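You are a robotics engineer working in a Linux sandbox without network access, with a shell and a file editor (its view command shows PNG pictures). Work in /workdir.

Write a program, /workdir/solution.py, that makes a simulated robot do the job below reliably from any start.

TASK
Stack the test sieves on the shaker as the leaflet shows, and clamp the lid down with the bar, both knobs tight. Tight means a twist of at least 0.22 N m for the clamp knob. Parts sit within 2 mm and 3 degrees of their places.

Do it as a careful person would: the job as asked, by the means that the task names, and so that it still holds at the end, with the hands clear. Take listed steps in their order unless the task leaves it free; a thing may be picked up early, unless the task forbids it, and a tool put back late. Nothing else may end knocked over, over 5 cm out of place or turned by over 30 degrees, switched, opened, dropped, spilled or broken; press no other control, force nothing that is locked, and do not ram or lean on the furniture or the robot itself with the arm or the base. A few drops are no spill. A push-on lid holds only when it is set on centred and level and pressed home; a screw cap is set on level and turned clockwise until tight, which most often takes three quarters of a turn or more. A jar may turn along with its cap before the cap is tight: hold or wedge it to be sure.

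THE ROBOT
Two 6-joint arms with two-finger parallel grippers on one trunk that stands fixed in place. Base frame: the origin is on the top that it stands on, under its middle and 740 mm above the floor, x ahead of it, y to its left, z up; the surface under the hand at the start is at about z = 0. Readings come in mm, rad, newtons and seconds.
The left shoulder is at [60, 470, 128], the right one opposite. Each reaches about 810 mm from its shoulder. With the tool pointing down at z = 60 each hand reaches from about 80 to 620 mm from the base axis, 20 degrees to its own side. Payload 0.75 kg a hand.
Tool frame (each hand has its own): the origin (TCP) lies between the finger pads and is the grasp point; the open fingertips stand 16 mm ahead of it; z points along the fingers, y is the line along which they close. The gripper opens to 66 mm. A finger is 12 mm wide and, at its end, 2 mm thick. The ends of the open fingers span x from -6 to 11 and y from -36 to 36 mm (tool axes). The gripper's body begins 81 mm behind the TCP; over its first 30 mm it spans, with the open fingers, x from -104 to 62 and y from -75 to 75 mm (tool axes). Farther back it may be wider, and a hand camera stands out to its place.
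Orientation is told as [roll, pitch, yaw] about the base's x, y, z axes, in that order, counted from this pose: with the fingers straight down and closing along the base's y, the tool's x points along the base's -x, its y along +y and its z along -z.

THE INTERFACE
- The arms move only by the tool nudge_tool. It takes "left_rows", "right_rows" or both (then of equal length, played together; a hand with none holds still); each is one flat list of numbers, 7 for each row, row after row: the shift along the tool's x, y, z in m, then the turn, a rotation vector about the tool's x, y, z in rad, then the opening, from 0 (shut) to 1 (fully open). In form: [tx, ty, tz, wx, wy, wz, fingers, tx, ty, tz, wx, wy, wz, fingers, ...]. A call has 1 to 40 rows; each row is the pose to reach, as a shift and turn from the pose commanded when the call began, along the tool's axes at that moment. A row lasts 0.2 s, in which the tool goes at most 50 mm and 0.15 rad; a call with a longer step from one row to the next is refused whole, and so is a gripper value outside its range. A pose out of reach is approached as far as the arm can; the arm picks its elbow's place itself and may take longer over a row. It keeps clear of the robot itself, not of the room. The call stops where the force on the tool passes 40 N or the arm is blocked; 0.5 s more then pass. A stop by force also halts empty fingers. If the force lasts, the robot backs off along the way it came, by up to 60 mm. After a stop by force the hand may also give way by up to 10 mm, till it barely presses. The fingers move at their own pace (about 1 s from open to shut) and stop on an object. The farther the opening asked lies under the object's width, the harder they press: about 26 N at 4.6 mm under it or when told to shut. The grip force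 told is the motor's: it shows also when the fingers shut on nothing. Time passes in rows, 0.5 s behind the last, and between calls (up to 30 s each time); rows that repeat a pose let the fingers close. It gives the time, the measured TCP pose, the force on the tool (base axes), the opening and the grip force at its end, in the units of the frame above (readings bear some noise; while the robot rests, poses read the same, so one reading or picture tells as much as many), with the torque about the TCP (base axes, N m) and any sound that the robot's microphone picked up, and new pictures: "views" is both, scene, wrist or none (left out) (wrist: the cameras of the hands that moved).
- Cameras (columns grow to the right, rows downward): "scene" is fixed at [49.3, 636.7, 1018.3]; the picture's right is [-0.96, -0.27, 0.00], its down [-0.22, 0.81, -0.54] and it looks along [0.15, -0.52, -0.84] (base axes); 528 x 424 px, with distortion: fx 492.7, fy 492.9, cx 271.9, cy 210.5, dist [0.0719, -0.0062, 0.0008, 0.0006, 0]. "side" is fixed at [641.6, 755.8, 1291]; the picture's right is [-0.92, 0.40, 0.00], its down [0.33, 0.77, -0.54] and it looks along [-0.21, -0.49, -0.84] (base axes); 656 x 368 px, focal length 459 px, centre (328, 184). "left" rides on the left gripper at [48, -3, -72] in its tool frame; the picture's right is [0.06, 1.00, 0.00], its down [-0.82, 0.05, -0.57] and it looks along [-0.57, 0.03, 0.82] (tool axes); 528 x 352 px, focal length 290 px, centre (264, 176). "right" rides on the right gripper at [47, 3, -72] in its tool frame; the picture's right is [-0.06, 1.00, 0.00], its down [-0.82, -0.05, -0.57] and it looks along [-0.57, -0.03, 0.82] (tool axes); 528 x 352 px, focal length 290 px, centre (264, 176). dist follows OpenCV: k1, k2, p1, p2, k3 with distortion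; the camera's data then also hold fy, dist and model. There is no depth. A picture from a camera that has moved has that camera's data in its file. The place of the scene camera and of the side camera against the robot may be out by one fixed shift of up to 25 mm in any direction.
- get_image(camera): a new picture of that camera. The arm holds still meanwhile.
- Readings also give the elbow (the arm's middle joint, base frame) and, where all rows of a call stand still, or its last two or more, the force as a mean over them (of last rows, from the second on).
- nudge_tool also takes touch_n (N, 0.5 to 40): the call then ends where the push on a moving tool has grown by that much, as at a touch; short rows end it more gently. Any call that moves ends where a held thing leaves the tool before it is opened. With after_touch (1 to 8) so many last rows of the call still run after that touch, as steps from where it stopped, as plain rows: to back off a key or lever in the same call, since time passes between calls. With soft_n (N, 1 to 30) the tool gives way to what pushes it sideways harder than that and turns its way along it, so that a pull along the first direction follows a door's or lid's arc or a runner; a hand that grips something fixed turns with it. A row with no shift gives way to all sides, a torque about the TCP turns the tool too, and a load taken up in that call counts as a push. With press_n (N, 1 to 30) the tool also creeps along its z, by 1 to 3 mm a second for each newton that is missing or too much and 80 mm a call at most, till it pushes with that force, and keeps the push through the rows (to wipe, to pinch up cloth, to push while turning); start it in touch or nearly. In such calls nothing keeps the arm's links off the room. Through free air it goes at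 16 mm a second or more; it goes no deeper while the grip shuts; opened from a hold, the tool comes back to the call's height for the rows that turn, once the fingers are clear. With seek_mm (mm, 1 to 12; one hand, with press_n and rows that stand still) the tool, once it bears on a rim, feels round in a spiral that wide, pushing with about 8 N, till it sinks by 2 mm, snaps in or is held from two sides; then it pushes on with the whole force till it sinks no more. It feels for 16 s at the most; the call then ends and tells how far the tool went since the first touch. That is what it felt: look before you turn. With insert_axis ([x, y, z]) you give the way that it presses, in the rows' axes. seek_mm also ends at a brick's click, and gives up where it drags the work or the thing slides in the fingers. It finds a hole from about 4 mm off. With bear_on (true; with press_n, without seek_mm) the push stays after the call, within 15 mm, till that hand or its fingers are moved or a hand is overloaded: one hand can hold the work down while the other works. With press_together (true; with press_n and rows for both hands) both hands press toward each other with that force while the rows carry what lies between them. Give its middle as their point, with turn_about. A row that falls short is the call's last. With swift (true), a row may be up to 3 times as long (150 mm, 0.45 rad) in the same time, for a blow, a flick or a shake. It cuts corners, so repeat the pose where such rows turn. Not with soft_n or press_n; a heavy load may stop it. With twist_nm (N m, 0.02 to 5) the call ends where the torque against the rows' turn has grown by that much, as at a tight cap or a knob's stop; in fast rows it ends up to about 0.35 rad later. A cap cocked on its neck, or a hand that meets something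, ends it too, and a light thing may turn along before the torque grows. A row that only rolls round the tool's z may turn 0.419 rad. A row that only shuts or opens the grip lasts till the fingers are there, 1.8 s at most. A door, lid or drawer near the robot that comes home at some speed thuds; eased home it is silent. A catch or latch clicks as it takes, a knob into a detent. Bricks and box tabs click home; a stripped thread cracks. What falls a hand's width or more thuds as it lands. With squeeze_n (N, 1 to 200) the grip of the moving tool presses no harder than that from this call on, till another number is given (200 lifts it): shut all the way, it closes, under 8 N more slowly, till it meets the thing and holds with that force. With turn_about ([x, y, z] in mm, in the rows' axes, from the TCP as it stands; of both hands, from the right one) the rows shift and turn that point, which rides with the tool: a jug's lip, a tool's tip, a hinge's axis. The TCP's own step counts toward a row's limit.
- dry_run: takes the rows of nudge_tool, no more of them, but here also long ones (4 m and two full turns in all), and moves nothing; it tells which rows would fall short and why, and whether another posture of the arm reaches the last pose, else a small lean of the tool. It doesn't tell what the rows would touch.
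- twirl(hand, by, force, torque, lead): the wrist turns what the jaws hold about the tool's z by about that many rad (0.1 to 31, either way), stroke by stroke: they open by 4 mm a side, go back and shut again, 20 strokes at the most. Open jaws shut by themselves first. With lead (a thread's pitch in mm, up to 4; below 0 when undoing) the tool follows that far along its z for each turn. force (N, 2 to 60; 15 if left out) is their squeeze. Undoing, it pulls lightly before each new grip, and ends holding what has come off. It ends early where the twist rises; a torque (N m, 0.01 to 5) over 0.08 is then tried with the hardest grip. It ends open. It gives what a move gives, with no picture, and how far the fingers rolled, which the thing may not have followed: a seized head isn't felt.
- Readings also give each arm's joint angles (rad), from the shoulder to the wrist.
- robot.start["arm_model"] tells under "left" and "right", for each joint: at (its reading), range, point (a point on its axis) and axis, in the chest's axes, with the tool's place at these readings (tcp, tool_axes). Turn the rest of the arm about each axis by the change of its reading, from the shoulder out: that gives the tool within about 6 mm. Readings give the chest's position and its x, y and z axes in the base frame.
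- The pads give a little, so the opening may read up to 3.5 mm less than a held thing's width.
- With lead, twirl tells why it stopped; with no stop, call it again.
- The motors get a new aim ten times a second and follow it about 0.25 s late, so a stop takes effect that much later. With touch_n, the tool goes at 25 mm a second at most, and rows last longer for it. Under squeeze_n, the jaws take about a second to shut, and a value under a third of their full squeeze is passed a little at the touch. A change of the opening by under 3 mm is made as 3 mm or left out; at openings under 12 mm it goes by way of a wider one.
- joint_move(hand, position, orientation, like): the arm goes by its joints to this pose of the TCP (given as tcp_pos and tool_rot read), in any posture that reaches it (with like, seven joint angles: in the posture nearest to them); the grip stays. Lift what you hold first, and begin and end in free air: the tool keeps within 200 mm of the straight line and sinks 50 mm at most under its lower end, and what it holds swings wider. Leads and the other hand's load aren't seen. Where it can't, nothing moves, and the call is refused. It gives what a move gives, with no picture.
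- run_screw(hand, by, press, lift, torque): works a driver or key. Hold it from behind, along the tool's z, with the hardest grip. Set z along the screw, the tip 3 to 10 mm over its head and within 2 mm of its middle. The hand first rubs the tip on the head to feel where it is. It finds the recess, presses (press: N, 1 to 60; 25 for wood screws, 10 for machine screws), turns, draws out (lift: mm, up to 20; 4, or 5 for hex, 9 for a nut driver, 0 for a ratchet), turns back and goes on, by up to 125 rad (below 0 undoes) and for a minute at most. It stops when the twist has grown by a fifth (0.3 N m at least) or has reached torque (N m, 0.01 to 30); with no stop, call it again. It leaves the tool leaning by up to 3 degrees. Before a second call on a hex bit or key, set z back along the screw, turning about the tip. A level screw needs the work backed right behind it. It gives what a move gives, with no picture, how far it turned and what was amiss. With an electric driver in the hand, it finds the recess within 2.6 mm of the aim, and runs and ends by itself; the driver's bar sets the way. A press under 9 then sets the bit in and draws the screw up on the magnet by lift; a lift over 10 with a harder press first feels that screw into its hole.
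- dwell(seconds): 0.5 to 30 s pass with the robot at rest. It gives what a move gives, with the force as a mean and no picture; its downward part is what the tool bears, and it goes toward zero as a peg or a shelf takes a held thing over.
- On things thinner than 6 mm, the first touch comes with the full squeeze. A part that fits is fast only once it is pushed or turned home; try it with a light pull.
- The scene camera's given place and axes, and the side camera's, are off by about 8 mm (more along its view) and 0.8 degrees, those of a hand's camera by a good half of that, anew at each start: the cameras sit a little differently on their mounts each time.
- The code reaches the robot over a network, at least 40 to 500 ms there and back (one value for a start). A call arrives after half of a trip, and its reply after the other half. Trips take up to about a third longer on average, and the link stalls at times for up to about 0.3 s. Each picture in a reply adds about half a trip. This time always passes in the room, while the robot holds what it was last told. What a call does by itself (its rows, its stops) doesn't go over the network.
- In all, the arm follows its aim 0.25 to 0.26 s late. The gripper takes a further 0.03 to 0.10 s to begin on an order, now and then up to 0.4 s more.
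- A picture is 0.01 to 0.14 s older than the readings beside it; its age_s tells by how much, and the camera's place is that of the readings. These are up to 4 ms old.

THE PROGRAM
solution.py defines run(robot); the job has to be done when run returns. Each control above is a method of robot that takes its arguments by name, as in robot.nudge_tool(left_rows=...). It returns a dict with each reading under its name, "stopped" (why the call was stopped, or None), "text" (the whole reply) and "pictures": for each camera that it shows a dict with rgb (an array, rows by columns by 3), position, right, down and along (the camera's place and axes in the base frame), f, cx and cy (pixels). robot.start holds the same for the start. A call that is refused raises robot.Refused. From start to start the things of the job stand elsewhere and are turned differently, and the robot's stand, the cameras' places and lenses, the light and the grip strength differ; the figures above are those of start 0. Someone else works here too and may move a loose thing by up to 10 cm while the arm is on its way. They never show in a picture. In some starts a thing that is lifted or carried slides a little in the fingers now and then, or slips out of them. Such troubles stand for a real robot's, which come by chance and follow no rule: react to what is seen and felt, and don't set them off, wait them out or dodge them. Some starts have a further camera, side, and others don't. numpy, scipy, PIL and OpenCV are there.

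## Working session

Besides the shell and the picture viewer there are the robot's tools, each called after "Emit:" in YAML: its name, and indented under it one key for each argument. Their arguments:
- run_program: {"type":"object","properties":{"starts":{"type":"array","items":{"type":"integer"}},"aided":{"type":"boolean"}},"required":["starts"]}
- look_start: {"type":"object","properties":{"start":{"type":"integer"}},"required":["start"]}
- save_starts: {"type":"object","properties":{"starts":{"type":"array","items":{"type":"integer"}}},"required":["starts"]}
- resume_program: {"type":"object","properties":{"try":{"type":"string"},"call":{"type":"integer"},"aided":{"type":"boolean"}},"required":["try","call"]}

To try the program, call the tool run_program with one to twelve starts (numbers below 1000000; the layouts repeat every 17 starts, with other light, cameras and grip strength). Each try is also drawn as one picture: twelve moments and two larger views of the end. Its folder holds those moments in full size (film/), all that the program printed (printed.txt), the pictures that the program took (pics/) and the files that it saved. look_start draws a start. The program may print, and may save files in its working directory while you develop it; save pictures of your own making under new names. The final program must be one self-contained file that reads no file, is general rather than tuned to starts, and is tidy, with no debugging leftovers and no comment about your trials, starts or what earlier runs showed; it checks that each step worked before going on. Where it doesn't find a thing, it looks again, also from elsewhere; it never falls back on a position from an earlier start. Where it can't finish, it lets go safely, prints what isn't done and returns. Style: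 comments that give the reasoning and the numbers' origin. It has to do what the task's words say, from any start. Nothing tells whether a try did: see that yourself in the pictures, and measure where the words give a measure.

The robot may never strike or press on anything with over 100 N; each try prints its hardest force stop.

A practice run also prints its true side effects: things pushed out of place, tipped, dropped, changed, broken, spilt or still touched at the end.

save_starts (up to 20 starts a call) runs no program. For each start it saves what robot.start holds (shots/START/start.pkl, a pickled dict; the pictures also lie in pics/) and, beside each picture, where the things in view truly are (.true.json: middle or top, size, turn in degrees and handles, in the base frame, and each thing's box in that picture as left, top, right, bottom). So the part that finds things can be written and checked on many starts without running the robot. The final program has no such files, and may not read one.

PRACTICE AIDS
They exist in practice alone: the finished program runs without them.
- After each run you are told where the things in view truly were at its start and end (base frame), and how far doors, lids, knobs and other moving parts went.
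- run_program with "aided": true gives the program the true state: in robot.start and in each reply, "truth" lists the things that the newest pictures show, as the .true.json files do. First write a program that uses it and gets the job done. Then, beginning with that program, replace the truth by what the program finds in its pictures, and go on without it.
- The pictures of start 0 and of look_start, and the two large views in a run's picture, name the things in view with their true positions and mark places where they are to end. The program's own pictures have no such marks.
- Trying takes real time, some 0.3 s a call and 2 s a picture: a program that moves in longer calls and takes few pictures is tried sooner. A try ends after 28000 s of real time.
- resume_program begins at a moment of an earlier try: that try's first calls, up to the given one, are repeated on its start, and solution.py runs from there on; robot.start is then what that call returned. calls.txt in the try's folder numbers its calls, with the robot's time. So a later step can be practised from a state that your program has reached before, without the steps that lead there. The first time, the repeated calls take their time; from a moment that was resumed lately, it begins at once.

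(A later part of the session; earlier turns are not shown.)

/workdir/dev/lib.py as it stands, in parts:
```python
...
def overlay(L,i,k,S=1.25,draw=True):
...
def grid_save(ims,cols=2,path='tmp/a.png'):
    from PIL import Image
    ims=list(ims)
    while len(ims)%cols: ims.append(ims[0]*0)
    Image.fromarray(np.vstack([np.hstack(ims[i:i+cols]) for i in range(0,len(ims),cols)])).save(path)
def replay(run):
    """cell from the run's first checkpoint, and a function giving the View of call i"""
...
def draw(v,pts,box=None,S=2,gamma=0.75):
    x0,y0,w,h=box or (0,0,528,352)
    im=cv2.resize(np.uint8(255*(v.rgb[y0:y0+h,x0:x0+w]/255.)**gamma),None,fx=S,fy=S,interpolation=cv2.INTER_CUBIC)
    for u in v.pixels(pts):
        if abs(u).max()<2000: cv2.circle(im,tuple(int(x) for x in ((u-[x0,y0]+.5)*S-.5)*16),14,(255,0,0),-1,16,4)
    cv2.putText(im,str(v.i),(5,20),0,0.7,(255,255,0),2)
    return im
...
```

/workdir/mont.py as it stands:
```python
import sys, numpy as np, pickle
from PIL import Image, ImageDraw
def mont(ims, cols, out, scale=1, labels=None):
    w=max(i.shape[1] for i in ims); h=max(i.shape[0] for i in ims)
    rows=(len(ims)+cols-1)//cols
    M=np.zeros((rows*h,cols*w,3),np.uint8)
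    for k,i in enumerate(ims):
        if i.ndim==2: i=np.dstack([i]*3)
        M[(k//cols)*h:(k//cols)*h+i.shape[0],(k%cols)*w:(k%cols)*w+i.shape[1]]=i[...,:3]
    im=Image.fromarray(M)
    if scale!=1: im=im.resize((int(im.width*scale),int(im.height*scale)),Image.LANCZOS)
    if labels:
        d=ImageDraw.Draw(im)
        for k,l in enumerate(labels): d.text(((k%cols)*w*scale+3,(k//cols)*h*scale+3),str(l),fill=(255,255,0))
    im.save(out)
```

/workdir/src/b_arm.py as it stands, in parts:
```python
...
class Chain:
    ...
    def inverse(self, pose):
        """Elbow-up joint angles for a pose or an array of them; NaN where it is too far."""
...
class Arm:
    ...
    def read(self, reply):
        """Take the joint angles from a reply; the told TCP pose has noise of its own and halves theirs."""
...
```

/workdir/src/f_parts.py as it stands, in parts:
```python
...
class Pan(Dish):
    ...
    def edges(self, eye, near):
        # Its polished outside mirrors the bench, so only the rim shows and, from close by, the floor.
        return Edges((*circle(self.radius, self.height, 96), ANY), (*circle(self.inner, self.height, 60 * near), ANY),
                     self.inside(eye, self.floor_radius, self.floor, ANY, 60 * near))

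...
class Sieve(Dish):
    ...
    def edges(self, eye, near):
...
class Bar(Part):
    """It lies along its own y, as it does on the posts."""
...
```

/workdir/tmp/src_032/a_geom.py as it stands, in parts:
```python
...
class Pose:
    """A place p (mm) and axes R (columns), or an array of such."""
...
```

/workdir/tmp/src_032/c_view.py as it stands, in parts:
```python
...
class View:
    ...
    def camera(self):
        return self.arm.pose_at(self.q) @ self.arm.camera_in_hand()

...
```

```bash
cd /workdir && cat src/f_parts.py
```

```text
# ---------------------------------------------------------------- the parts
# Sizes (mm) are from fits to close hand-camera pictures.  A part's frame lies under its middle, z up.

class Overhead:
    """A picture's tones as seen from straight above, for things about 16 mm over a level."""

    CELL = 2.0

    def __init__(self, view, level=0.0):
        self.view, eye = view, view.camera.p
        reach = min(420, 1.3 * (eye[2] - level))
        middle = eye + np.clip(view.on_plane(view.centre, level) - eye, -0.35 * reach, 0.35 * reach)
        self.grid = flat_grid(middle, reach, self.CELL, level + 16)
        self.uv = view.pixels(self.grid)
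        # Seen flatter than 35 degrees, things smear too much for flat templates.
        self.seen = (view.sees(self.uv) & (unit(eye - self.grid)[..., 2] > 0.57)).astype(np.float32)

    def ring(self, tone, inner, outer, least=0.7, unseen=0.0):
        """The mean of a tone over a ring (mm) round each cell, where at least so much of the ring is seen."""
        mean = disc_mean(sample(tone, self.uv), self.seen, inner / self.CELL, outer / self.CELL, least)
        return np.nan_to_num(mean, nan=unseen)

    def poses(self, score, least):
        return [Pose(self.grid[at] - 16 * UP) for at in peaks_of(score, least, 30 / self.CELL)[:4]]


TILTS = (0, -10, 10, -20, 20, -30, 30)  # of the hand about its closing line, which leaves the pads upright
TIP_CORNERS = np.array([[-3.5, 0, 16], [8.0, 0, 16]])
PAD_MIDDLE = np.array([2.8, 0, 9.0])  # of the part of the pads that touches


def pinches(place, yaw=0.0, touch=PAD_MIDDLE):
    """Hand poses at each tilt with a point of the pads over a place and the fingertips' lowest corner at its height."""
    R = hand_axes(yaw, np.radians(TILTS))
    return Pose(place - np.c_[(R @ touch)[:, :2], (R @ TIP_CORNERS.T)[:, 2].min(1)], R)


def radius_at(height, eye, points):
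    """How far from a part's axis the rays from the eye to the points cross a height."""
    return np.linalg.norm((eye + (points - eye) * (height - eye[2]) / (points[:, 2:] - eye[2]))[:, :2], axis=1)


class Part:
    """A loose part.  Its pose is None while it isn't known where it lies."""

    radius = height = 0.0
    thickness = 0.0  # between the pads
    engagement = 0.0  # how far it drops over or into what it is set on
    seated_within = 4.0  # mm of its place's height: half of what it would stand too high otherwise
    best_tilt = 0  # of the hand that holds it
    turns = np.radians(np.arange(0, 360, 10))  # about its own z, after which it is as before
    lies_at, spread = 0.0, np.array([15, 15, 1.5, 0.006, 0.006, 1e-4])  # its height on the bench; that pose's doubt
    # What a fit has to reach: the share of its edges found, the agreement of its faces, the bare bench round it.
    # Each lies between what the part itself gives and what the leaflet's drawings or other parts give.
    proof = (0.0, 0.0, 0.0)

    def __init__(self, name):
        self.name, self.pose, self.placed = name, None, False
        self.last_seen, self.askew = None, False  # askew: it has fallen or is cocked, and may lie anyhow
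        self.strictness = 1.0  # the part of the proof that is asked for
        self.cramped = False  # it lies hard by something, or at the end of an arm's reach

    def lose(self, last_seen, askew=False):
        self.pose, self.placed, self.last_seen, self.askew = None, False, last_seen, askew or self.askew

    @property
    def opening(self):
        """How far the pads open for it; at the least, what the hand's place is unsure by, twice on either side."""
        return self.thickness + (9 if self.cramped else 20)

    def likeness(self, view):
        return None

    def fit(self, view, guess, spread, within, starts=(None,)):
        """Its best pose in the picture, looked for within so many mm of the guess, or of each of other starts."""
        pixel = np.linalg.norm(guess.p - view.camera.p) / view.f
        reach = np.clip(within / pixel, 3, 24)
        reaches, likeness = np.geomspace(reach, 2, 3 + int(reach / 4)), self.likeness(view)
        # Small features show where a pixel is under 0.6 mm.  The guess decides, so all starts are scored alike.
        shape = partial(self.edges, near=bool(pixel < 0.6))
        return best_of(fit_shape(view, shape, guess, spread, reaches, likeness, start) for start in starts)

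    def fit_askew(self, view, guess, tilt):
        """Its pose about a guess, where it may be off its level, and tipped any way by about tilt (rad)."""
        spread = np.r_[self.spread[:2], 40 * tilt, tilt, tilt, self.spread[5]]
        tipped = [guess.moved(np.r_[tilt * (20 * out + 30 * UP), tilt * along]) for _, along, out in zip(*circle(1, 0, 6))]
        return best_of(self.fit(view, guess, spread, within, [guess] + tipped) for within in (2.5, 6))

    def fit_lying(self, view, guess):
        """Its pose about a guess: on the bench or, if it may be askew and that fits clearly better, tipped."""
        # Heights from afar are vague, so they are not carried over.
        lying = Pose(guess.p * [1, 1, 0] + self.lies_at * UP, turn(2, guess.yaw()))
        starts = [guess] + [lying.shifted(by * UP) for by in {-self.lies_at, self.lies_at}]
        flat = best_of(self.fit(view, lying, self.spread, within, starts) for within in (3, 9))
        tipped = self.askew and self.fit_askew(view, guess, 0.15)
        fit = tipped if tipped and tipped.score > 1.15 * flat.score else flat
        if fit.pose.p[2] < -3:  # deeper under the bench than the calibration errs: it is nearer on that line of sight
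            fit.pose = Pose(view.on_plane(view.pixels(fit.pose.p), -3), fit.pose.R)
        return fit

    def fits_in(self, view, levels):
        """Its poses wherever the picture shows something like it: on the bench or, if it fell, at any of the levels."""
        levels = [level for level in levels if level < view.camera.p[2] - 80 and self.askew]
        guesses = [guess for level in {0, *levels} for guess in self.candidates(view.overhead(level))]
        # On the shaker it has no bare bench round it to stand out from, so its last place counts as a guess too.
        return [self.fit_lying(view, guess) for guess in guesses + [self.last_seen] * self.askew]

    def agreement(self, view, pose):
        """How well (0 to 1) the worst of its faces in view shows the tone that it would have at this pose."""
        shown = (view.mean_at(tone, pose(points), None) for points, tone in self.faces(view))
        return min((value for value in shown if value is not None), default=0.0)

    def bench_round(self, view, pose):
        """The share of bare bench just outside its outline."""
        edges = self.edges(pose.inverse()(view.camera.p[None])[0], near=False)
        return view.mean_at(view.tones.bare, pose(edges.points + 9 * edges.out)[:edges.first_run])

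    def proven(self, view, fit, new=False):
        """Whether the fit shows this part.  Less will do where it is expected; elsewhere it also has to stand free."""
        say('     ', self.name, fit.pose.p, 'lean', fit.pose.lean(), 'share', fit.share, 'iv', fit.in_view, 'ag', self.agreement(view, fit.pose), 'br', self.bench_round(view, fit.pose), 'new' * new) if VERBOSE else 0  #DBG
        in_view, share, agreement, bench = (self.strictness * np.array([0.75, *self.proof]) if new else
                                            (0.4, 0.8 * self.proof[0], 0.7 * self.proof[1], -1))
        return (fit.in_view > in_view and fit.share > share and self.agreement(view, fit.pose) > agreement
                and (self.askew or self.bench_round(view, fit.pose) > bench))

    def pinched(self, hold):
        """Where the closing pads push it, from this pose in the tool's frame."""
        return hold.shifted([0, -hold(np.array([[0, 0, self.height - 5]]))[0, 1], 0])

    def footprint(self):
        return np.vstack([circle(share * self.radius, 0, 12)[0] for share in (0.4, 0.85)])

    def balls(self):
        """Balls (x, y, z, radius) that fill it."""
        return np.c_[circle(self.radius - 12, self.height / 2, 10)[0], np.full(10, self.height / 2)]

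    def solids(self):
        axis = self.pose.R[:, 2]
        middle = self.pose.p + axis * self.height / 2
        flat, aslant = abs(axis[2]), np.hypot(*axis[:2])
        return [Prism(middle, middle[2] + flat * self.height / 2 + aslant * self.radius, self.radius + aslant * 3)]


class Dish(Part):
    """The pan or a sieve: a 20 mm wall on a tapered skirt that drops into the one below."""

    radius, inner, height, thickness, engagement = 40.2, 38.1, 27.0, 2.5, 7.0
    floor_radius, floor = 34.0, 8.6
    pinch_radius = 38.6  # a little inside the wall's middle, for the inner pad bridges its curve
    seated_within = 2.2  # resting on the rim below, a dish is 4 mm too high and leans by 6 degrees or more
    best_tilt = 20  # with the camera raised by this, the whole rim is in the picture

    def inside(self, eye, radius, height, cue, count):
        """As much of a circle down inside it as shows over the rim and past the ledge round the floor."""
        points, along, out = circle(radius, height, count)
        shows = radius_at(self.height, eye, points) < self.inner - 1.5
        shows &= (height >= self.floor) | (radius_at(self.floor, eye, points) < self.floor_radius - 1)
        return points[shows], along[shows], -out[shows], cue

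    def grasps(self):
        # It is wider than the hand opens, so its wall is pinched, with the tips 4 mm over the mesh.
        return joined([pinches(np.array([0, side * self.pinch_radius, 14.0])) for side in (-1, 1)])

    def pinched(self, hold):
        x, y, _ = hold(np.array([[0, 0, self.height - 6]]))[0]
        return hold.shifted([PAD_MIDDLE[0] - x, np.sign(y) * self.pinch_radius - y, 0])


class Pan(Dish):
    proof = (0.78, 0.65, 0.5)

    def edges(self, eye, near):
        # Its polished outside mirrors the bench, so only the rim shows and, from close by, the floor.
        return Edges((*circle(self.radius, self.height, 96), ANY), (*circle(self.inner, self.height, 60 * near), ANY),
                     self.inside(eye, self.floor_radius, self.floor, ANY, 60 * near))

    def faces(self, view):
        # Its rim tells it from a sieve, and its middle from the lid, whose knob may look pale under a lamp.
        pale = view.tones.pale
        tones = {7: pale * (1 - 0.7 * view.tones.black), 20: pale, 30: pale, 37: pale}
        return [(circle(radius, self.height, 24)[0], tone) for radius, tone in tones.items()]

    def candidates(self, overhead):
        tones = overhead.view.tones
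        score = (overhead.ring(tones.pale, 0, 34) - 2 * overhead.ring(tones.dark, 0, 18)
                 - overhead.ring(1 - tones.bare, 48, 58, 0.4, 1))
        return overhead.poses(score, 0.35)


class Sieve(Dish):
    proof = (0.33, 0.42, 0.3)

    def __init__(self, name, hue, saturation):
        super().__init__(name + " sieve")
        self.hue, self.saturation = hue, saturation

    def likeness(self, view):
        return view.tones.hued(self.hue, self.saturation)

    def edges(self, eye, near):
        # Where the glossy outside faces the eye, it shows now the paint and now the bench: leave that out.
        points, along, out = circle(self.radius, self.height, 96)
        away = out @ eye < self.radius + 0.05 * eye[2]
        lip = circle(self.inner, self.height, 96)
        behind = radius_at(self.floor, eye, lip[0])
        over_mesh, over_wall = behind < self.floor_radius - 1, behind > self.inner + 2
        # From close by, the mesh's edge shows, the corner behind the ledge, and through the mesh the skirt's foot.
        within = (self.floor_radius, self.floor, COLOUR), (37.1, 10, ANY), (33.6, 0.3, ANY)
        return Edges((points[away], along[away], out[away], COLOUR),
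                     (lip[0][over_mesh], lip[1][over_mesh], -lip[2][over_mesh], COLOUR),
                     (*(each[over_wall][::2] for each in lip), DARK),
                     *(self.inside(eye, *each, 60 * near) for each in within))

    def faces(self, view):
        paint = self.likeness(view)
        # From afar the rim is a pixel wide and blurred: take the best of the pixels about it.
        return [(circle(38.7, self.height, 36)[0], cv2.dilate(paint, np.ones((3, 3), np.uint8))),
                (circle(12, 17, 12)[0], 1 - paint)]

    def candidates(self, overhead):
        paint = self.likeness(overhead.view)
        score = overhead.ring(paint, 35, 42, 0.55) - overhead.ring(paint, 0, 20, 0.3) - overhead.ring(paint, 56, 62, 0.3)
        return overhead.poses(score, 0.22)


class Lid(Part):
    radius, height, thickness, engagement, disc_top = 40.0, 26.0, 24.0, 7.0, 10.0
    seated_within, proof = Dish.seated_within, (0.7, 0.65, 0.6)

    def grasps(self):
        return pinches((self.disc_top + 3) * UP)

    def edges(self, eye, near):
        points, along, out, cue = drum_outline(eye, self.radius, 8.5, 9.5, ANY, 96)
        clear = ~behind_column(eye, points, (0, 0), self.thickness / 2 + 1, self.height + 1)
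        return Edges((points[clear], along[clear], out[clear], cue),
                     drum_outline(eye, self.thickness / 2, self.disc_top, self.height, DARK, 36))

    def faces(self, view):
        return [(circle(32, self.disc_top, 24)[0], view.tones.pale), (circle(7, self.height, 12)[0], view.tones.black)]

    def candidates(self, overhead):
        tones = overhead.view.tones
        score = (np.minimum(overhead.ring(tones.pale, 20, 34), overhead.ring(tones.black, 0, 10))
                 - overhead.ring(1 - tones.bare, 48, 58, 0.4, 1))
        return overhead.poses(score, 0.3)


class Knob(Part):
    radius, height, thickness, boss, bore = 17.8, 20.0, 36.0, 6.0, 4.2
    engagement = 4.0  # it drops 1 mm only, but is kept higher: a brush against the stud cocks it in the fingers
    proof = (0.76, 0.5, 0.6)
    turned = 0.0  # rad that the hand has given it since it was set on its stud

    def grasps(self):
        return pinches((self.boss + 1) * UP, touch=PAD_MIDDLE * UP)  # on the wrist's axis, to be turned by it

    def edges(self, eye, near):
        # From close by its bore shows, which still places it where its outline is lost against the black bar.
        return Edges(drum_outline(eye, self.radius, self.boss, self.height, DARK, 60),
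                     (*circle(self.bore, self.height, 36 * near), ANY))

    def faces(self, view):
        return [(circle(radius, self.height, 16)[0], view.tones.black) for radius in (8, 14)]

    def candidates(self, overhead):
        tones = overhead.view.tones
        score = (np.minimum(overhead.ring(tones.black, 0, 16), overhead.ring(tones.bare, 26, 34, 0.5))
                 - overhead.ring(tones.black, 24, 30, 0.5))
        return overhead.poses(score, 0.45)


class Bar(Part):
    """It lies along its own y, as it does on the posts."""

    half, height, hole = (15.0, 95.0), 12.0, 5.0
    radius, thickness, engagement = half[0], 2 * half[0], STUD_TOP - POST_SHOULDER
    turns = np.array([0, np.pi])
    lies_at, spread = 7.0, np.array([15, 15, 7, 0.06, 0.06, 0.1])  # it may lie on its rest, or lean on it
    proof = (0.8, 0.4, 0.3)

    def grasps(self):
        # Off the bench its height is less sure, but there is room for the fingertips to go deeper.
        depth = 2.5 if self.pose.p[2] < 4 else 0.5
        return joined([pinches(np.array([0, y, depth]), np.pi / 2) for y in ((0, -30, 30) if self.cramped else (0,))])

    def edges(self, eye, near):
        runs = []
        for axis, count in ((0, 48), (1, 14)):
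            for side in (-1, 1):
                out, along = side * np.eye(3)[axis], np.eye(3)[1 - axis]
                line = out * self.half[axis] + np.linspace(-0.95, 0.95, count)[:, None] * along * self.half[1 - axis]
                runs.append((line + (0 if out @ eye > self.half[axis] else self.height) * UP, along, out, BLACK))
        holes = [(*circle(self.hole, self.height, 16 * near, (0, y)), ANY) for y in (-POST_Y, POST_Y)]
        return Edges(*runs, *holes)

    def faces(self, view):
        dark, green = view.tones.dark, view.tones.green
        on, off = np.maximum(dark, 0.6 * (1 - green)), 1 - dark * (1 - green)  # under a lamp it is pale, but not green
        # Lines across it, just inside and outside its ends, show whether it has been pushed lengthwise.
        lines = [((x, -88), (x, 88), on) for x in (-9, 9)]
        lines += [((-9, side * y), (9, side * y), tone) for side in (-1, 1) for y, tone in ((89, on), (112, off))]
        return [(np.linspace([*first, self.height], [*last, self.height], 30), tone) for first, last, tone in lines]

    def candidates(self, overhead):
        dark, seen = sample(overhead.view.tones.dark, overhead.uv)[::2, ::2].copy(), overhead.seen[::2, ::2].copy()
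        x, y = np.meshgrid(*[np.arange(-112, 113, 2 * overhead.CELL)] * 2, indexing="ij")
        yaws, scores = np.radians(np.arange(0, 180, 6)), []
        for yaw in yaws:
            across, along = np.abs(np.cos(yaw) * x + np.sin(yaw) * y), np.abs(np.cos(yaw) * y - np.sin(yaw) * x)
            on, beside, beyond = (masked_mean(dark, seen, kernel, least) for kernel, least in (
                ((across < 13) & (along < 93), 0.7), ((np.abs(across - 30) < 6) & (along < 93), 0.4),
                ((across < 13) & (np.abs(along - 106) < 6), 0.25)))
            scores.append(np.nan_to_num(on - beside - 0.3 * beyond))
        return [Pose(overhead.grid[::2, ::2][at] - 10 * UP, turn(2, yaws[np.argmax(scores, 0)[at]]))
                for at in peaks_of(np.max(scores, 0), 0.6, 12)[:3]]

    def footprint(self):
        return np.array([[x, y, 0] for x in (-12, 12) for y in np.linspace(-90, 90, 13)])

    def balls(self):
        return np.array([[x, y, 6, 8] for x in (-8, 8) for y in np.linspace(-88, 88, 11)])

    def solids(self):
        ends = self.pose(np.array([[0, side * self.half[1], self.height] for side in (-1, 1)]))[:, 2]
        return [Prism(self.pose.p, ends.max(), half=self.half, yaw=self.pose.yaw(), low=ends.min() - self.height)]


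# The leaflet's order from the pan up, finest mesh first, with the hue (degrees) and
# saturation of each sieve's paint as Tones counts them.
SIEVE_PAINTS = {"purple": (-64, 0.55), "yellow": (76, 1.0), "blue": (-111, 0.8), "red": (33, 1.1),
                "green": (163, 0.55), "orange": (52, 1.1)}
VERBOSE = True  #DBG


# ---------------------------------------------------------------- the bench's map

class BenchMap:
    """Where pictures have shown bare bench, and from that, what else stands on it."""

    def __init__(self):
        self.grid = flat_grid((0, 0), MAP_HALF, MAP_CELL, 0)
        self.bare, self.pale, self.seen = np.zeros((3,) + self.grid.shape[:2], np.float32)
        self.explained = np.zeros(self.seen.shape, bool)  # by the robot, the shaker, or a part that lies or lay there

    def shown(self, view):
        """The cells that the picture shows from well above, and their pixels."""
        eye, uv = view.camera.p, view.pixels(self.grid)
        seen = view.sees(uv) & (unit(eye - self.grid)[..., 2] > 0.55)
        for y in (-POST_Y, POST_Y):  # the polished posts mirror the bench and would pass for it
            seen[seen] = ~behind_column(eye, self.grid[seen], (0, y), POST_RADIUS + 2, STUD_TOP)
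        return seen, uv

    def add(self, view):
        seen, uv = self.shown(view)
        # Seen past a tall thing from one side, a cell is bare though that thing hides it from another.
        self.bare = np.maximum(self.bare, seen * cv2.blur(sample(view.tones.bare, uv), (3, 3)))
        self.pale += seen * sample(view.tones.pale, uv)
        self.seen += seen

    def explain(self, solids, within):
        self.explained |= gaps(self.grid + 5 * UP, solids) < within

    def leaflet(self):
        """The Tent whose front foot best parts bare bench from paper, with bare bench at its ends; or None."""
        seen = ((self.seen > 0) & ~(self.explained & (self.bare < 0.5))).astype(np.float32)
        paper = (self.pale / np.maximum(self.seen, 1) * (1 - self.bare)).astype(np.float32)
        x, y = np.meshgrid(*[np.arange(-260, 261, MAP_CELL)] * 2, indexing="ij")
        best, tent = 0.0, None
        for yaw in np.radians(np.arange(-24, 25, 2)):
            back, along = np.cos(yaw) * x + np.sin(yaw) * y, np.abs(np.cos(yaw) * y - np.sin(yaw) * x) - Tent.half_length
            before = masked_mean(self.bare, seen, (np.abs(back + 10) < 10) & (along < 0), 0.2)
            behind = masked_mean(paper - self.bare, seen, (np.abs(back - 12) < 12) & (along < 0), 0.2)
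            beside = masked_mean(self.bare, seen, (np.abs(back - 20) < 20) & (np.abs(along - 15) < 15), 0.2)
            score = np.nan_to_num(before + behind + np.nan_to_num(beside) - 1.7)
            at = np.unravel_index(score.argmax(), score.shape)
            if score[at] > best:
                best, tent = score[at], Tent(Pose(self.grid[at], turn(2, yaw)))
        say('tent', best, tent and tent.back.inverse().p, tent and np.degrees(tent.back.inverse().yaw()))  #DBG
        return tent

    def furniture(self):
        """The leaflet, and any other unexplained thing of a jar's breadth, which is taken to be as tall as it."""
        tent = self.leaflet()
        strange = (self.seen > 0) & (self.bare < 0.5) & ~self.explained
        if tent:
            strange &= gaps(self.grid, [tent]) > 40
        # A 65 mm disc fits into a jar, but not into the bar's flat rest or the cable.
        strange = cv2.morphologyEx(strange.astype(np.uint8), cv2.MORPH_OPEN, disc(13))
        return [Patches(strange > 0, Tent.top)] + ([tent] if tent else [])
```

```bash
cd /workdir && d=$(ls -d runs/037*61*) && echo $d && ls $d && grep -v "share.*iv" $d/say.txt | awk -F'[][]' '$2>=330 && $2<=470' | cut -c1-200; cat tmp/q1.py
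```

```text
runs/037_start61
calls.txt
ckpt_117.z
ckpt_140.z
ckpt_192.z
ckpt_217.z
ckpt_266.z
ckpt_290.z
ckpt_310.z
ckpt_381.z
ckpt_463.z
ckpt_489.z
ckpt_568.z
ckpt_597.z
ckpt_682.z
ckpt_747.z
ckpt_84.z
film
film.png
log.pkl
pics
printed.txt
say.txt
solution.py
[330]   inspect lid [-0.6  -0.46 -0.63 -0.62 -0.8  -0.  ] share 1.0 scores 89.02 86.83
[330] PLAN lid 22.56 22.56 left tilt 0 to [  0.   0. 182.]
[332]    route 18 [[-28, 352, 325], [-40, -47, 294], [-72, -174, 94]]
[335]   pick lid [-1.65 -0.26 -2.33  0.04 -0.16  0.  ] [ -76.65 -175.26   -2.33]
[336]    at [ 0.26  0.77  0.78  0.06 -0.14 -0.06]
[337]   pick lid [ 0.07  0.14  0.61 -0.03  0.09 -0.  ] [ -76.58 -175.13   -1.72]
[338]    at [-0.32  0.05 -0.45  0.02 -0.05 -0.16]
[339]    width 22.8 27.3
[341]   hold  [72. 73.] w 22.8 [-0.44  0.13 -0.44 -0.3   0.11 -0.01] share 0.85
[341]   bring 10.3 [0.91 0.24 1.3  0.06 1.54 2.48]
[341]    route 18 [[-75, -174, 71], [-133, -139, 86], [-86, -42, 244], [0, 2, 229]]
[345]   hold  [55. 58.] w 22.8 [ 1.01 -0.42  0.02 -0.2  -1.03  0.02] share 0.72
[347]     over [-0.42 -0.11 11.76 -0.15  0.11  0.  ]
[348]     down [-0.58  0.32  3.23 -0.7  -0.4  -0.05]
[349]     down [-0.51  0.81  4.27 -0.37 -0.31 -0.03]
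[350]   hold SLID [44. 57.] w 22.8 [-0.49  0.19 -0.86 -0.58 -4.84 -0.5 ] share 0.77
[350]     skirt [-0.75  2.76  3.1 ] 5.7
[352]   hold  [52. 60.] w 22.8 [ 0.65 -0.17  0.37 -0.39 -1.11 -0.23] share 0.72
[356]     over [ 0.03 -0.49 11.58  0.12 -0.04  0.05]
[357]     down [ 0.15  0.06  3.77 -0.95 -0.42 -0.19]
[358]     down [-0.03  0.37  4.88 -0.89 -0.36 -0.18]
[359]   hold  [50. 54.] w 22.8 [-0.01 -0.46 -0.01  0.37  2.56  0.1 ] share 0.71
[359]     skirt [ 1.2  -1.89  3.01] 5.06
[361]   hold  [55. 56.] w 22.8 [-0.08  0.08 -0.13  0.27  0.44  0.1 ] share 0.75
[365]     over [-0.18 -0.36 12.56 -0.11 -0.01  0.1 ]
[366]     down [ 0.7  -1.3   3.61 -0.56 -0.33  0.02]
[367]     down [ 0.67 -1.31  5.55 -0.85 -0.52  0.12]
[368]   hold SLID [40. 53.] w 22.8 [-0.07  0.45 -0.18 -0.31  4.97 -0.07] share 0.76
[368]     skirt [-1.15 -3.24  3.83] 7.22
[370]   hold  [54. 55.] w 22.8 [ 0.02  0.02 -0.01 -0.09  0.01  0.01] share 0.81
[373]     over [ 0.43  0.01 11.67 -0.03  0.12 -0.08]
[374]     down [-0.39 -1.28 -0.71 -0.2  -0.18 -0.32]
[375]   hold  [55. 55.] w 22.8 [-0.28 -0.3  -0.25 -0.1  -0.79  0.02] share 0.72
[375]     skirt [ 1.45  0.15 -0.44] -0.08
[375]     off [ 1.45  0.15 -0.44]
[376]     down [ 0.05 -0.54 -0.81 -0.25 -0.18 -0.13]
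[376]     off [ 0.73  0.75 -0.53]
[377]     down [ 0.5   0.41 -0.69 -0.14 -0.17 -0.14]
[377]     off [ 0.59  1.15 -0.42]
[378]     down [ 0.41  0.11 -0.87 -0.04 -0.1  -0.06]
[381]   inspect lid [-0.62  0.37 -1.81  0.8  -0.02  0.  ] share 0.93 scores 85.74 82.06
[381] checkpoint set the lid on 381
[381] PLAN bar 0.0 24.15 right tilt 0 to [ -50. -175.    0.]
[385]   pick bar [ 1.38 -0.49 -1.85 -2.94 -2.84 -1.  ] [  67.28 -286.97   10.82]
[388]    at [-0.39  0.17 -0.06  0.08  0.04 -0.15]
[389]   pick bar [-0.15 -0.08 -0.59  0.13 -0.84 -0.07] [  67.12 -287.05   10.23]
[391]    at [ 0.59  0.78  0.49  0.18  0.12 -0.11]
[392]    width 29.4 27.2
[394]   hold  [75. 75.] w 29.4 [-0.13  0.28 -0.31 -0.01 -0.2  -0.26] share 0.99
[394]   bring 10.16 [1.08 0.52 1.55 0.03 1.05 1.59]
[394]    route 18 [[70, -287, 69], [29, -254, 76], [-47, -177, 49]]
[397]   hold  [75. 75.] w 29.4 [-0.   -0.01 -0.03  0.02  0.01 -0.02] share 1.0
[400]     over [ 0.49  0.1  26.16  0.03 -0.12 -0.1 ]
[401]     down [-0.67 -0.5   0.71  0.03 -0.   -0.06]
[404]   inspect bar [-1.1   0.12  0.77  0.17  0.58 -0.07] share 1.0 scores 84.91 83.48
[404] PLAN bar 24.12 24.12 left tilt 0 to [  0.   0. 208.]
[406]    route 18 [[-26, 352, 326], [-112, -98, 233], [-48, -176, 84]]
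[409]   pick bar [-1.93 -0.18 -1.1   0.26  0.86 -0.26] [ -51.93 -175.18   -1.1 ]
[412]    at [ 1.54 -1.99  3.14 -0.52 -0.19  0.11]
[413]   pick bar [ 0.32 -0.16 -0.22 -0.23 -0.26  0.05] [ -51.61 -175.34   -1.32]
[415]    at [ 0.59  0.61 -0.96  0.11  0.07  0.13]
[416]    width 29.4 26.5
[418]   hold  [54. 56.] w 29.4 [ 0.02  0.11  0.34 -0.   -0.14 -0.45] share 0.65
[418]   bring 10.26 [0.9  0.24 1.25 0.07 1.59 2.47]
[418]    route 18 [[-49, -175, 57], [-121, -158, 115], [-95, -78, 240], [-17, -8, 271], [0, 3, 258]]
[423]   hold  [55. 59.] w 29.4 [-0.01  0.04 -0.05 -0.01  0.06  0.29] share 0.65
[426]     over [-0.41 -0.   25.67 -0.06  0.01 -0.02]
[427]     down [-1.27  1.02  4.05 -0.52 -0.45 -0.2 ]
[428]     down [ 0.03  1.03  2.47 -0.33 -0.3  -0.16]
[429]     down [ 0.13  0.1   1.9  -0.29 -0.47 -0.01]
[432]   inspect bar [-0.34 -6.74 -0.15 13.57  0.28  0.06] share 0.68 scores 59.29 35.6
[432] PLAN bar 24.18 24.18 left tilt 0 to [  0.   0. 208.]
[433]    route 18 False
[433]    route 14 False
[433]    route 10 [[-1, 7, 273], [-2, 9, 287], [0, -8, 250]]
[436]   pick bar [-1.76 38.57  8.57  1.06 19.34  4.83] [ -2.1   31.83 216.43]
[436] SETBACK the bar is not where it was
[436] PLAN bar 22.14 22.14 left tilt 10 to [  0.   0. 208.]
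[437]    route 18 [[-1, -8, 251], [1, 24, 284], [4, 32, 258]]
[440]   pick bar [ -1.32  20.56  -1.15   0.05 -15.84  -4.25] [ -3.42  52.39 215.28]
[440] SETBACK the bar is not where it was
[440] PLAN bar 24.23 24.23 left tilt 0 to [  0.   0. 208.]
[443]   pick bar [  4.02 -10.48   4.71  -0.39  -6.96  -1.69] [  0.6   41.92 219.99]
[446]    at [-0.2   0.29  0.96  0.03 -0.08  0.01]
[447]   pick bar [-0.19  0.3   0.07  0.01 -0.13 -0.02] [  0.41  42.21 220.06]
[449]    at [-0.63  0.27 -1.16  0.11 -0.18 -0.21]
[450]    width 29.4 26.8
[452]   hold  [74. 74.] w 29.4 [-0.07  0.2  -0.02  0.01 -0.13 -0.02] share 0.94
[452]   bring 10.26 [0.91 0.24 1.26 0.06 1.58 2.48]
[452]    route 18 [[-1, 42, 260], [-17, 27, 278], [0, 3, 255]]
[455]   hold  [79. 81.] w 29.4 [-0.19 -0.03  0.05  0.01  0.08  0.03] share 1.0
[458]     over [-0.18 -0.08 24.96  0.06  0.04  0.23]
[459]     down [-0.13  0.01 -1.56  0.02 -0.09 -0.05]
[460]     down [-1.17  0.08  0.55 -0.39 -0.08 -0.27]
[463]   inspect bar [-1.15 -0.15 -0.57 -0.28 -0.07  0.01] share 0.97 scores 90.21 89.11
[463] checkpoint lay the bar over the lid 463
[463] PLAN knob 10.27 10.27 left tilt 30 to [  0.  78. 228.]
[464]    route 18 [[-1, 3, 270], [-35, 19, 276], [-279, 171, 87]]
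[467]   pick knob [ 1.01 -1.66  0.29  0.06  0.04  0.  ] [-282.21  172.06   -0.53]
[469]    at [ 0.04 -0.15 -0.15  0.09 -0.05  0.33]
[470]   pick knob [-0.32  0.09  0.22 -0.    0.    0.  ] [-282.53  172.15   -0.3 ]
exec(open('/workdir/dev/lib.py').read())
c,L,N,view=replay('032_start48')
job=restore('runs/032_start48/ckpt_475.z')
a=job.arms[0]
for i in list(range(449,490)):
    n,k,o=L[i]
    if 'left_tcp_pos' in o:
        a.read(o)
        print(i,n,len(k.get('left_rows',[]))//7,'q',a.q,'p',a.pose.p,'F',o['left_force'],'T',o['left_ft_torque'],'w',o['left_width'], np.array(k['left_rows'][:7])*1000 if i>486 else '')
print(L[489][2]['text'])
ims=[]
for t,i,k in N:
    if t=='fit' and i in (451,455,465,475): ims.append(overlay(L,i,k))
grid_save(ims)
```

```bash
cd /workdir && cat > tmp/q1.py <<'EOF'
exec(open('/workdir/dev/lib.py').read())
c,L,N,view=replay('037_start61')
ims=[]
for t,i,k in N:
    if t=='fit' and i in (381,418,423,432,452,463): ims.append(overlay(L,i,k,S=1.2))
grid_save(ims)
for i in (409,413): print(L[i][2].keys())
EOF
python tmp/q1.py; cat src/g_cell.py
```

```text
dict_keys(['stopped', 'text', 'taken', 'pictures'])
dict_keys(['stopped', 'text', 'taken', 'pictures'])


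# ---------------------------------------------------------------- getting about and finding things

SHAKER_SOLIDS = [Prism((0, 0), PLATE_Z, half=BODY_HALF), Prism((0, 0), RING_TOP, RING_OUTER),
                 Prism((0, 0), 8.0, half=(14, 138))]  # the last: the tabs that it is screwed down by
POSTS = [Prism((0, y), STUD_TOP, POST_RADIUS) for y in (-POST_Y, POST_Y)]
UNKNOWN_BENCH = layer(Tent.top + 3)  # before the survey, the tallest thing, the leaflet, may be anywhere


def combinations(*values):
    return [grid.ravel() for grid in np.meshgrid(*values)]


def poses_facing(arm, target, distances, rolls=(0,)):
    """Hand poses from all round whose camera sees the target just over the fingertips."""
    yaw, pitch, roll, distance = combinations(np.radians(np.arange(-180, 180, 15)), np.radians(np.arange(-40, 36, 15)),
                                              np.radians(rolls), distances)
    camera = arm.camera_in_hand()
    R = hand_axes(yaw, pitch, roll)
    return Pose(target - np.einsum("nij,nj->ni", R, camera.p + distance[:, None] * (camera.R @ unit(np.array([0, -0.2, 1])))), R)


def at_ease(arm, q):
    """Joint angles that leave room for corrections and keep the wrist away from its singular, straight posture."""
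    return (arm.chain.slack(q) > 0.06) & (np.abs(np.nan_to_num(q[..., 3])) < 1.3) & (np.nan_to_num(q[..., 4]) > 0.35)


class Cell:
    """The two arms, and what is known about the bench."""

    def __init__(self, robot):
        self.robot = robot
        self.arms = [Arm(robot, "left"), Arm(robot, "right")]
        self.dishes = [Pan("pan")] + [Sieve(name, *paint) for name, paint in SIEVE_PAINTS.items()]
        self.lid, self.bar, self.knobs = Lid("lid"), Bar("bar"), [Knob("knob"), Knob("knob")]
        self.parts = self.dishes + [self.lid, self.bar] + self.knobs
        self.map, self.furniture = BenchMap(), [UNKNOWN_BENCH]

    @property
    def stack_top(self):
        return max([part.pose.p[2] + part.height for part in self.dishes + [self.lid] if part.placed], default=0.0)

    def other(self, arm):
        return self.arms[arm is self.arms[0]]

    def solids(self, arm, but=()):
        """Everything that this arm has to keep clear of while the other one is parked."""
        mast, hand = arm.base().p, self.other(arm).pose_at(HOME).p
        solids = [Prism(mast, 1e3, 20), Prism(mast, 70, 48), Prism(hand, 1e3, 110, low=hand[2] - 20)]
        for each in self.arms:
            solids += [Prism(each.shoulder, 22, 105), Prism(each.shoulder, 160, 65)]
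        return solids + SHAKER_SOLIDS + POSTS + self.furniture + [
            solid for part in self.parts if part.pose and part not in but for solid in part.solids()]

    def travel(self, arm, q, pace=ROW_MM):
        """Take the arm to these joint angles round whatever is in the way."""
        load = None
        if arm.held:
            load = arm.held.balls()
            load[:, :3] = arm.hold(load[:, :3])
        # Parts get moved about by others, so all of the bench counts as covered with them.
        solids = [solid for solid in self.solids(arm) if solid.top > Dish.height + 3] + [layer(Dish.height)]
        way = next(filter(None, (find_route(arm, q, solids, load, margin) for margin in (18, 14, 10, 6))), None)
        trouble = "there is no free way" if way is None else next(filter(None, (arm.swing(each, pace) for each in way)), None)
        if trouble:
            arm.shunned.append(q)
            raise Setback("the %s arm was held up: %s" % (arm.name, trouble))

    def look_from(self, arm, q):
        """A picture from these joint angles or, if the arm is held up, from wherever it has got to."""
        try:
            self.travel(arm, q)
        except Setback as setback:
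            print(setback)
            say('SETBACK', setback)  #DBG
        return arm.look()

    def park(self, arm):
        if np.abs(arm.q - HOME)[:5].max() > 0.1:
            self.travel(arm, np.r_[HOME[:5], np.clip(arm.q[5], -1.5, 1.5)])

    def take_turn(self, arm):
        """Only one arm is out over the bench at a time."""
        self.park(self.other(arm))

    # -- the shaker, and with it the arms' calibration

    def first_sight(self, arm):
        """Look across the middle of the bench, from one place after another, until the shaker shows."""
        side = arm.chain.sign
        arm.calibration[BASE][:2] = (-330, 0)  # for now, the middle of what both arms reach
        for x, y, yaw, pitch in ((230, -170, 1.0, -0.17), (330, -220, 1.57, -0.1), (180, -260, 0.7, -0.1),
                                 (200, -100, 0.6, -0.2), (420, -200, 2.1, -0.1), (200, -60, 1.2, -0.3)):
            view = self.look_from(arm, arm.chain.inverse(Pose([x, y * side, 325], hand_axes(yaw * side, pitch))))
            fit = find_shaker(view, 320, np.radians(np.arange(-90, 90, 10)))
            if fit:
                arm.sightings.append(Sighting(view, fit))
                level = Pose(fit.pose.p * [1, 1, 0], turn(2, fit.pose.yaw()))
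                arm.calibration[BASE] = (level.inverse() @ arm.base()).minus(Pose())
                recalibrate(arm)
                return
        raise Failure("the %s hand's camera doesn't find the shaker" % arm.name)

    def calibrate(self, arm, count):
        """Sight the shaker count more times, each from the posture most unlike those before."""
        poses = poses_facing(arm, 90 * UP, (190, 240, 290, 340), (-20, 0, 20))
        tried = [sighting.view.q for sighting in arm.sightings]
        wanted = len(tried) + count
        for _ in range(2 * count + 2):
            q = arm.angles_for(poses)
            q = q[at_ease(arm, q)]
            q = q[arm_clearance(arm, q, self.solids(arm) + [layer(Dish.height)], arm.width) > (20 if UNKNOWN_BENCH in self.furniture else 40)]
            if len(arm.sightings) >= wanted or not len(q):
                break
            # The wrist's last joint has the widest range and says least about the rest.
            tried.append(q[np.linalg.norm((q[:, None] - tried) * [2, 2, 1.5, 1, 1.5, 0.5], axis=-1).min(1).argmax()])
            view = self.look_from(arm, tried[-1])
            fit = find_shaker(view, 80, (0, -0.1, 0.1))
            say(arm.name, len(q), tried[-1], fit and tw(fit.pose.minus(Pose())))  #DBG
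            if fit:
                arm.sightings.append(Sighting(view, fit))
                recalibrate(arm)
        if len(arm.sightings) < wanted - 1:
            raise Failure("too few sightings of the shaker to calibrate the %s arm" % arm.name)
        recalibrate(arm, 3)
        say(arm.name, 'cal', np.degrees(arm.calibration[ZERO]), arm.calibration[6:9], np.degrees(arm.calibration[9:12]), arm.calibration[12:15], np.degrees(arm.calibration[15:]))  #DBG
        note('cal', name=arm.name, c=arm.calibration.copy())  #DBG

    # -- the parts on the bench

    def work_area(self):
        """Spots on the bench, 25 mm apart, that lie ahead of the robot and in reach of an arm."""
        spots = flat_grid((0, 0), 800, 25, 0).reshape(-1, 3)
        x, y, _ = self.arms[0].base().inverse()(spots).T
        out = np.min([np.linalg.norm((spots - arm.shoulder)[:, :2], axis=1) for arm in self.arms], 0)
        return spots[(out > 150) & (out < 660) & (x > 20) & (x < 620) & (np.abs(y) < 660)]

    def sweep(self, arm, spots, weights):
        """Yield pictures from above, each from the posture that shows most of the spots' weight, and lower that."""
        waist, out, roll, pitch = combinations(np.arange(-0.5, 1.3, 0.2), (190, 290, 390, 470),
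                                               np.radians(np.arange(-135, 181, 45)), np.radians([0, 17, 34]))
        way = arm.chain.sign * waist
        place = arm.chain.shoulder * [1, 1, 0] + np.c_[out * np.cos(way), out * np.sin(way), np.full(len(out), 330)]
        self.take_turn(arm)
        q = arm.chain.inverse(Pose(place, hand_axes(way + roll, pitch)))
        q = q[at_ease(arm, q)]
        q = q[arm_clearance(arm, q, self.solids(arm), FULL_OPENING) > 20]
        view, shows = arm.sightings[0].view, []
        # A spot counts only with a sieve's breadth of free picture round it, and seen from above.
        roomy = cv2.erode(view.free, disc(45))
        for camera in arm.pose_at(q) @ arm.camera_in_hand():
            uv = np.clip(np.rint(view.pixels(spots, camera)).astype(int), 0, np.array(roomy.shape[::-1]) - 1)
            shows.append((roomy[uv[:, 1], uv[:, 0]] > 0) & (unit(camera.p - spots)[:, 2] > 0.75)
                         & ~behind_column(camera.p, spots, (0, 0), 90, max(self.stack_top, 60))
                         & ~behind_column(camera.p, spots, arm.shoulder[:2], 100, 400))
        shows = np.array(shows)
        while True:
            # Of postures that show about as much, take the nearest.
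            best = (shows @ weights * (1 - 0.02 * np.abs(q - arm.q).max(1))).argmax()
            self.take_turn(arm)
            if arm.opening < FULL_OPENING:
                arm.grip(FULL_OPENING)
            weights[shows[best]] *= 0.1
            yield self.look_from(arm, q[best])

    def notice(self, view, wanted=None):
        """Bring what is known of the loose parts up to date with a picture.  Returns those that it shows."""
        shown = []
        for part in self.parts:
            if part.placed or part is view.arm.held:
                continue
            if part.pose:
                fit = part.fit_lying(view, part.pose)
                if part.proven(view, fit):
                    # A glimpse of an edge, or a poor fit in passing, says less than what is known already.
                    if fit.in_view > 0.5 and (part is wanted or fit.share > part.proof[0]):
                        part.pose = fit.pose
                    shown.append(part)
                    continue
                if view.mean_at(view.tones.bare, part.pose(part.footprint())) > 0.75:
                    say('   gone', part.name)  #DBG
                    part.lose(part.pose)
                elif fit.in_view < 0.6:
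                    continue
            others = [solid for solid in self.solids(view.arm, but=[part])
                      if not isinstance(solid, Patches) and solid is not UNKNOWN_BENCH]
            # A fallen part may lie on the shaker, on the stack or against another part, but not inside them.
            fits = [fit for fit in part.fits_in(view, (PLATE_Z, self.stack_top)) if part.proven(view, fit, new=True)
                    and gaps(fit.pose(np.array([[0, 0, 12]])), others) > (0 if part.askew else part.radius - 12)]
            if fits:
                part.pose = max(fits, key=lambda fit: fit.share).pose
                say('   found', part.name, part.pose.p, part.pose.lean())  #DBG
                shown.append(part)
        self.map.add(view)
        self.map.explain([solid for part in shown for solid in part.solids()], 40)
        return shown

    def survey(self):
        """Calibrate both arms on the shaker, and find the parts and whatever else stands on the bench."""
        for arm in self.arms:
            arm.swing(HOME)
        for arm in self.arms:
            self.take_turn(arm)
            self.first_sight(arm)
            self.calibrate(arm, 5)
            spots = self.work_area()
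            own_side = arm.base().inverse()(spots)[:, 1] * arm.chain.sign < 60
            views = list(islice(self.sweep(arm, spots, own_side.astype(float)), 6))
            # Seen from up there, most of any picture is bare bench.
            arm.bench_colour = np.median([np.median(view.image[view.free > 0], 0) for view in views], 0)
            for view in views:
                self.notice(view)
        for part in self.parts:
            if not part.pose:
                self.search(part)
        self.map.explain(SHAKER_SOLIDS, 50)
        # Next to the robot there are only its own feet and the bench's edge.
        self.map.explained |= self.arms[0].base().inverse()(self.map.grid)[..., 0] < 180
        self.furniture = self.map.furniture()
        # Now that the tall things are known, the hands can come down to where they will work.
        for arm in self.arms[::-1]:
            self.take_turn(arm)
            self.calibrate(arm, 4)

    def search(self, part):
        """Look for a part, first round where it last was, then all over the bench with both arms in turn.

        If that fails, a fair likeness will do: the hand looks at it closely before it grasps.
        """
        spots = self.work_area()
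        for strictness in (1.0, 0.8):
            weights = np.ones(len(spots))
            if part.last_seen:
                weights += 300 * bell(spots - part.last_seen.p, 90)
            middle = weights @ spots / weights.sum()
            for arm in 2 * sorted(self.arms, key=lambda arm: np.linalg.norm(arm.shoulder - middle)):
                for view in islice(self.sweep(arm, spots, weights), 4):
                    part.strictness = strictness
                    self.notice(view)
                    part.strictness = 1.0
                    if part.pose:
                        return
        raise Failure("the %s is nowhere to be seen" % part.name)
```

View /workdir/tmp/a.png

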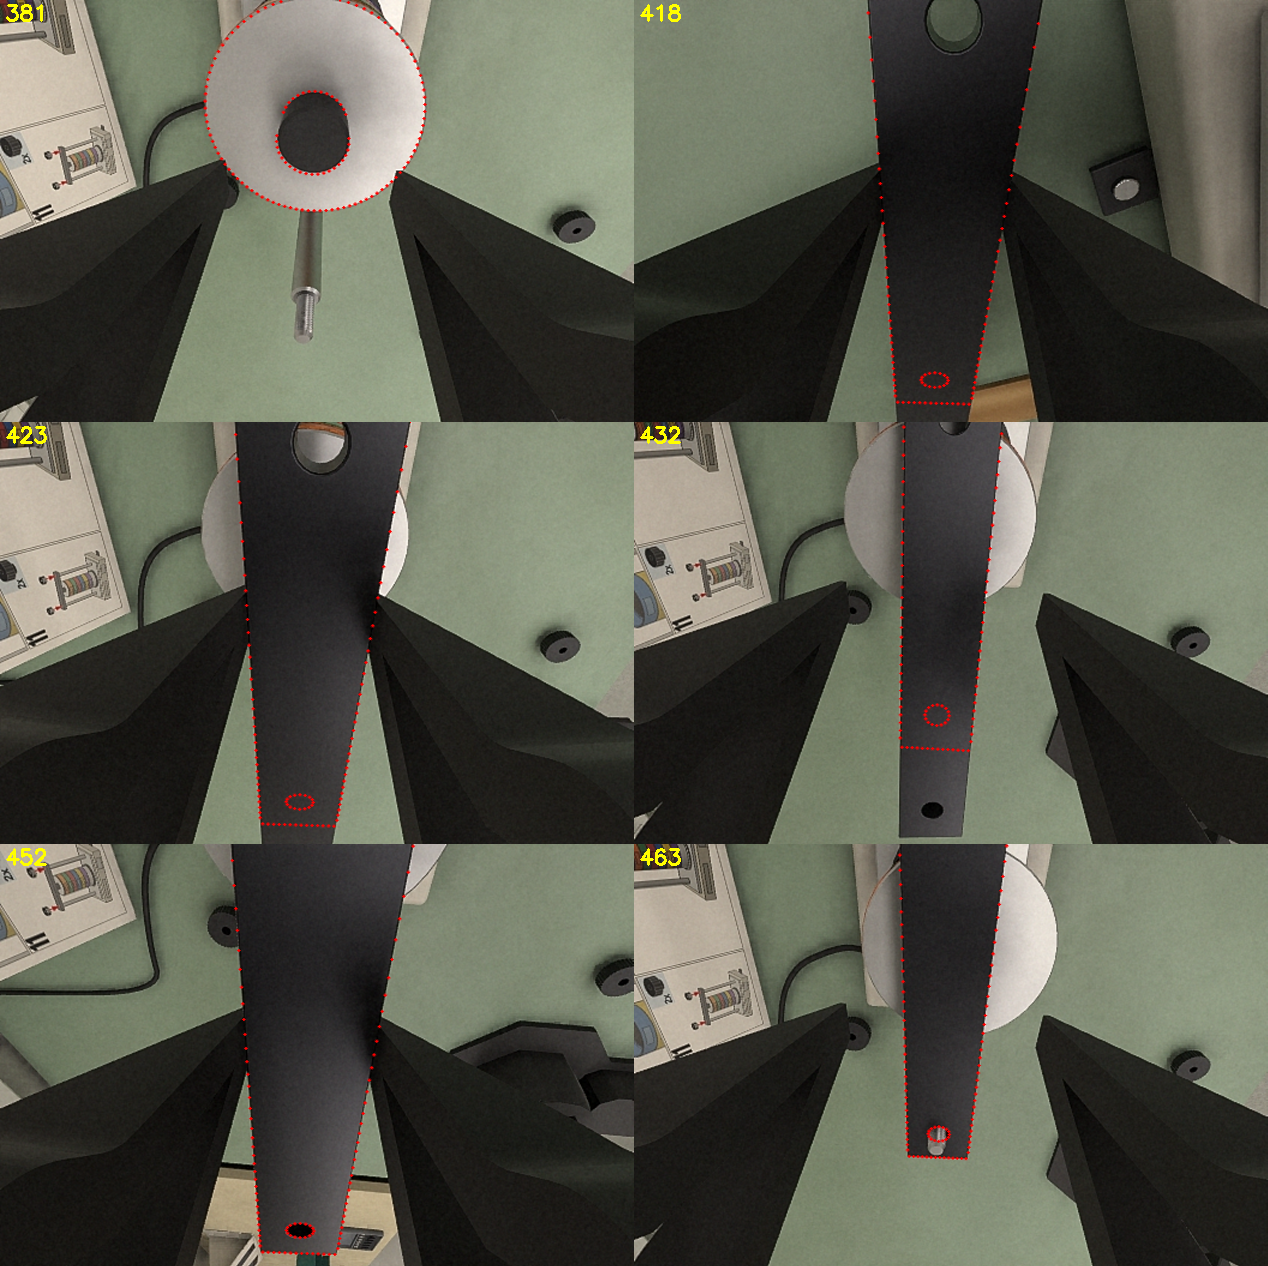

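```bash
cd /workdir && cat > tmp/q1.py <<'EOF'
exec(open('/workdir/dev/lib.py').read())
c,L,N,view=replay('037_start61')
ims=[]
bar=Bar('bar')
for i,P in ((404,Pose([-50,-175,0])),(409,Pose([-51.9,-175.2,-1])),(413,Pose([-51.6,-175.3,-1])),(436,None),(440,None),(443,None)):
    v=view(i)
    if P: 
        yaw=[k for t,j,k in N if t=='fit' and j==404][0]['pose'][1]
        P=Pose(P.p,yaw)
        pts=P(bar.edges(P.inverse()(v.camera.p[None])[0],True).points)
    else: pts=np.zeros((0,3))
    ims.append(draw(v,pts,S=1.1))
grid_save(ims)
EOF
python tmp/q1.py; cat runs/037_start61/printed.txt | head -40; awk -F'[][]' '$2>=404 && $2<=413' runs/037_start61/say.txt | grep bar | cut -c1-200
```

```text
the bar is not where it was; trying again
the bar is not where it was; trying again
The sieves are stacked and the lid is clamped.
[404]   inspect bar [-1.1   0.12  0.77  0.17  0.58 -0.07] share 1.0 scores 84.91 83.48
[404] PLAN bar 24.12 24.12 left tilt 0 to [  0.   0. 208.]
[409]       bar [ -51.93 -175.18   -1.1 ] lean 0.89 share 1.0 iv 0.62 ag 0.98 br 1.0 
[409]   pick bar [-1.93 -0.18 -1.1   0.26  0.86 -0.26] [ -51.93 -175.18   -1.1 ]
[413]       bar [ -51.61 -175.34   -1.32] lean 0.59 share 1.0 iv 0.63 ag 1.0 br 1.0 
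[413]   pick bar [ 0.32 -0.16 -0.22 -0.23 -0.26  0.05] [ -51.61 -175.34   -1.32]
```

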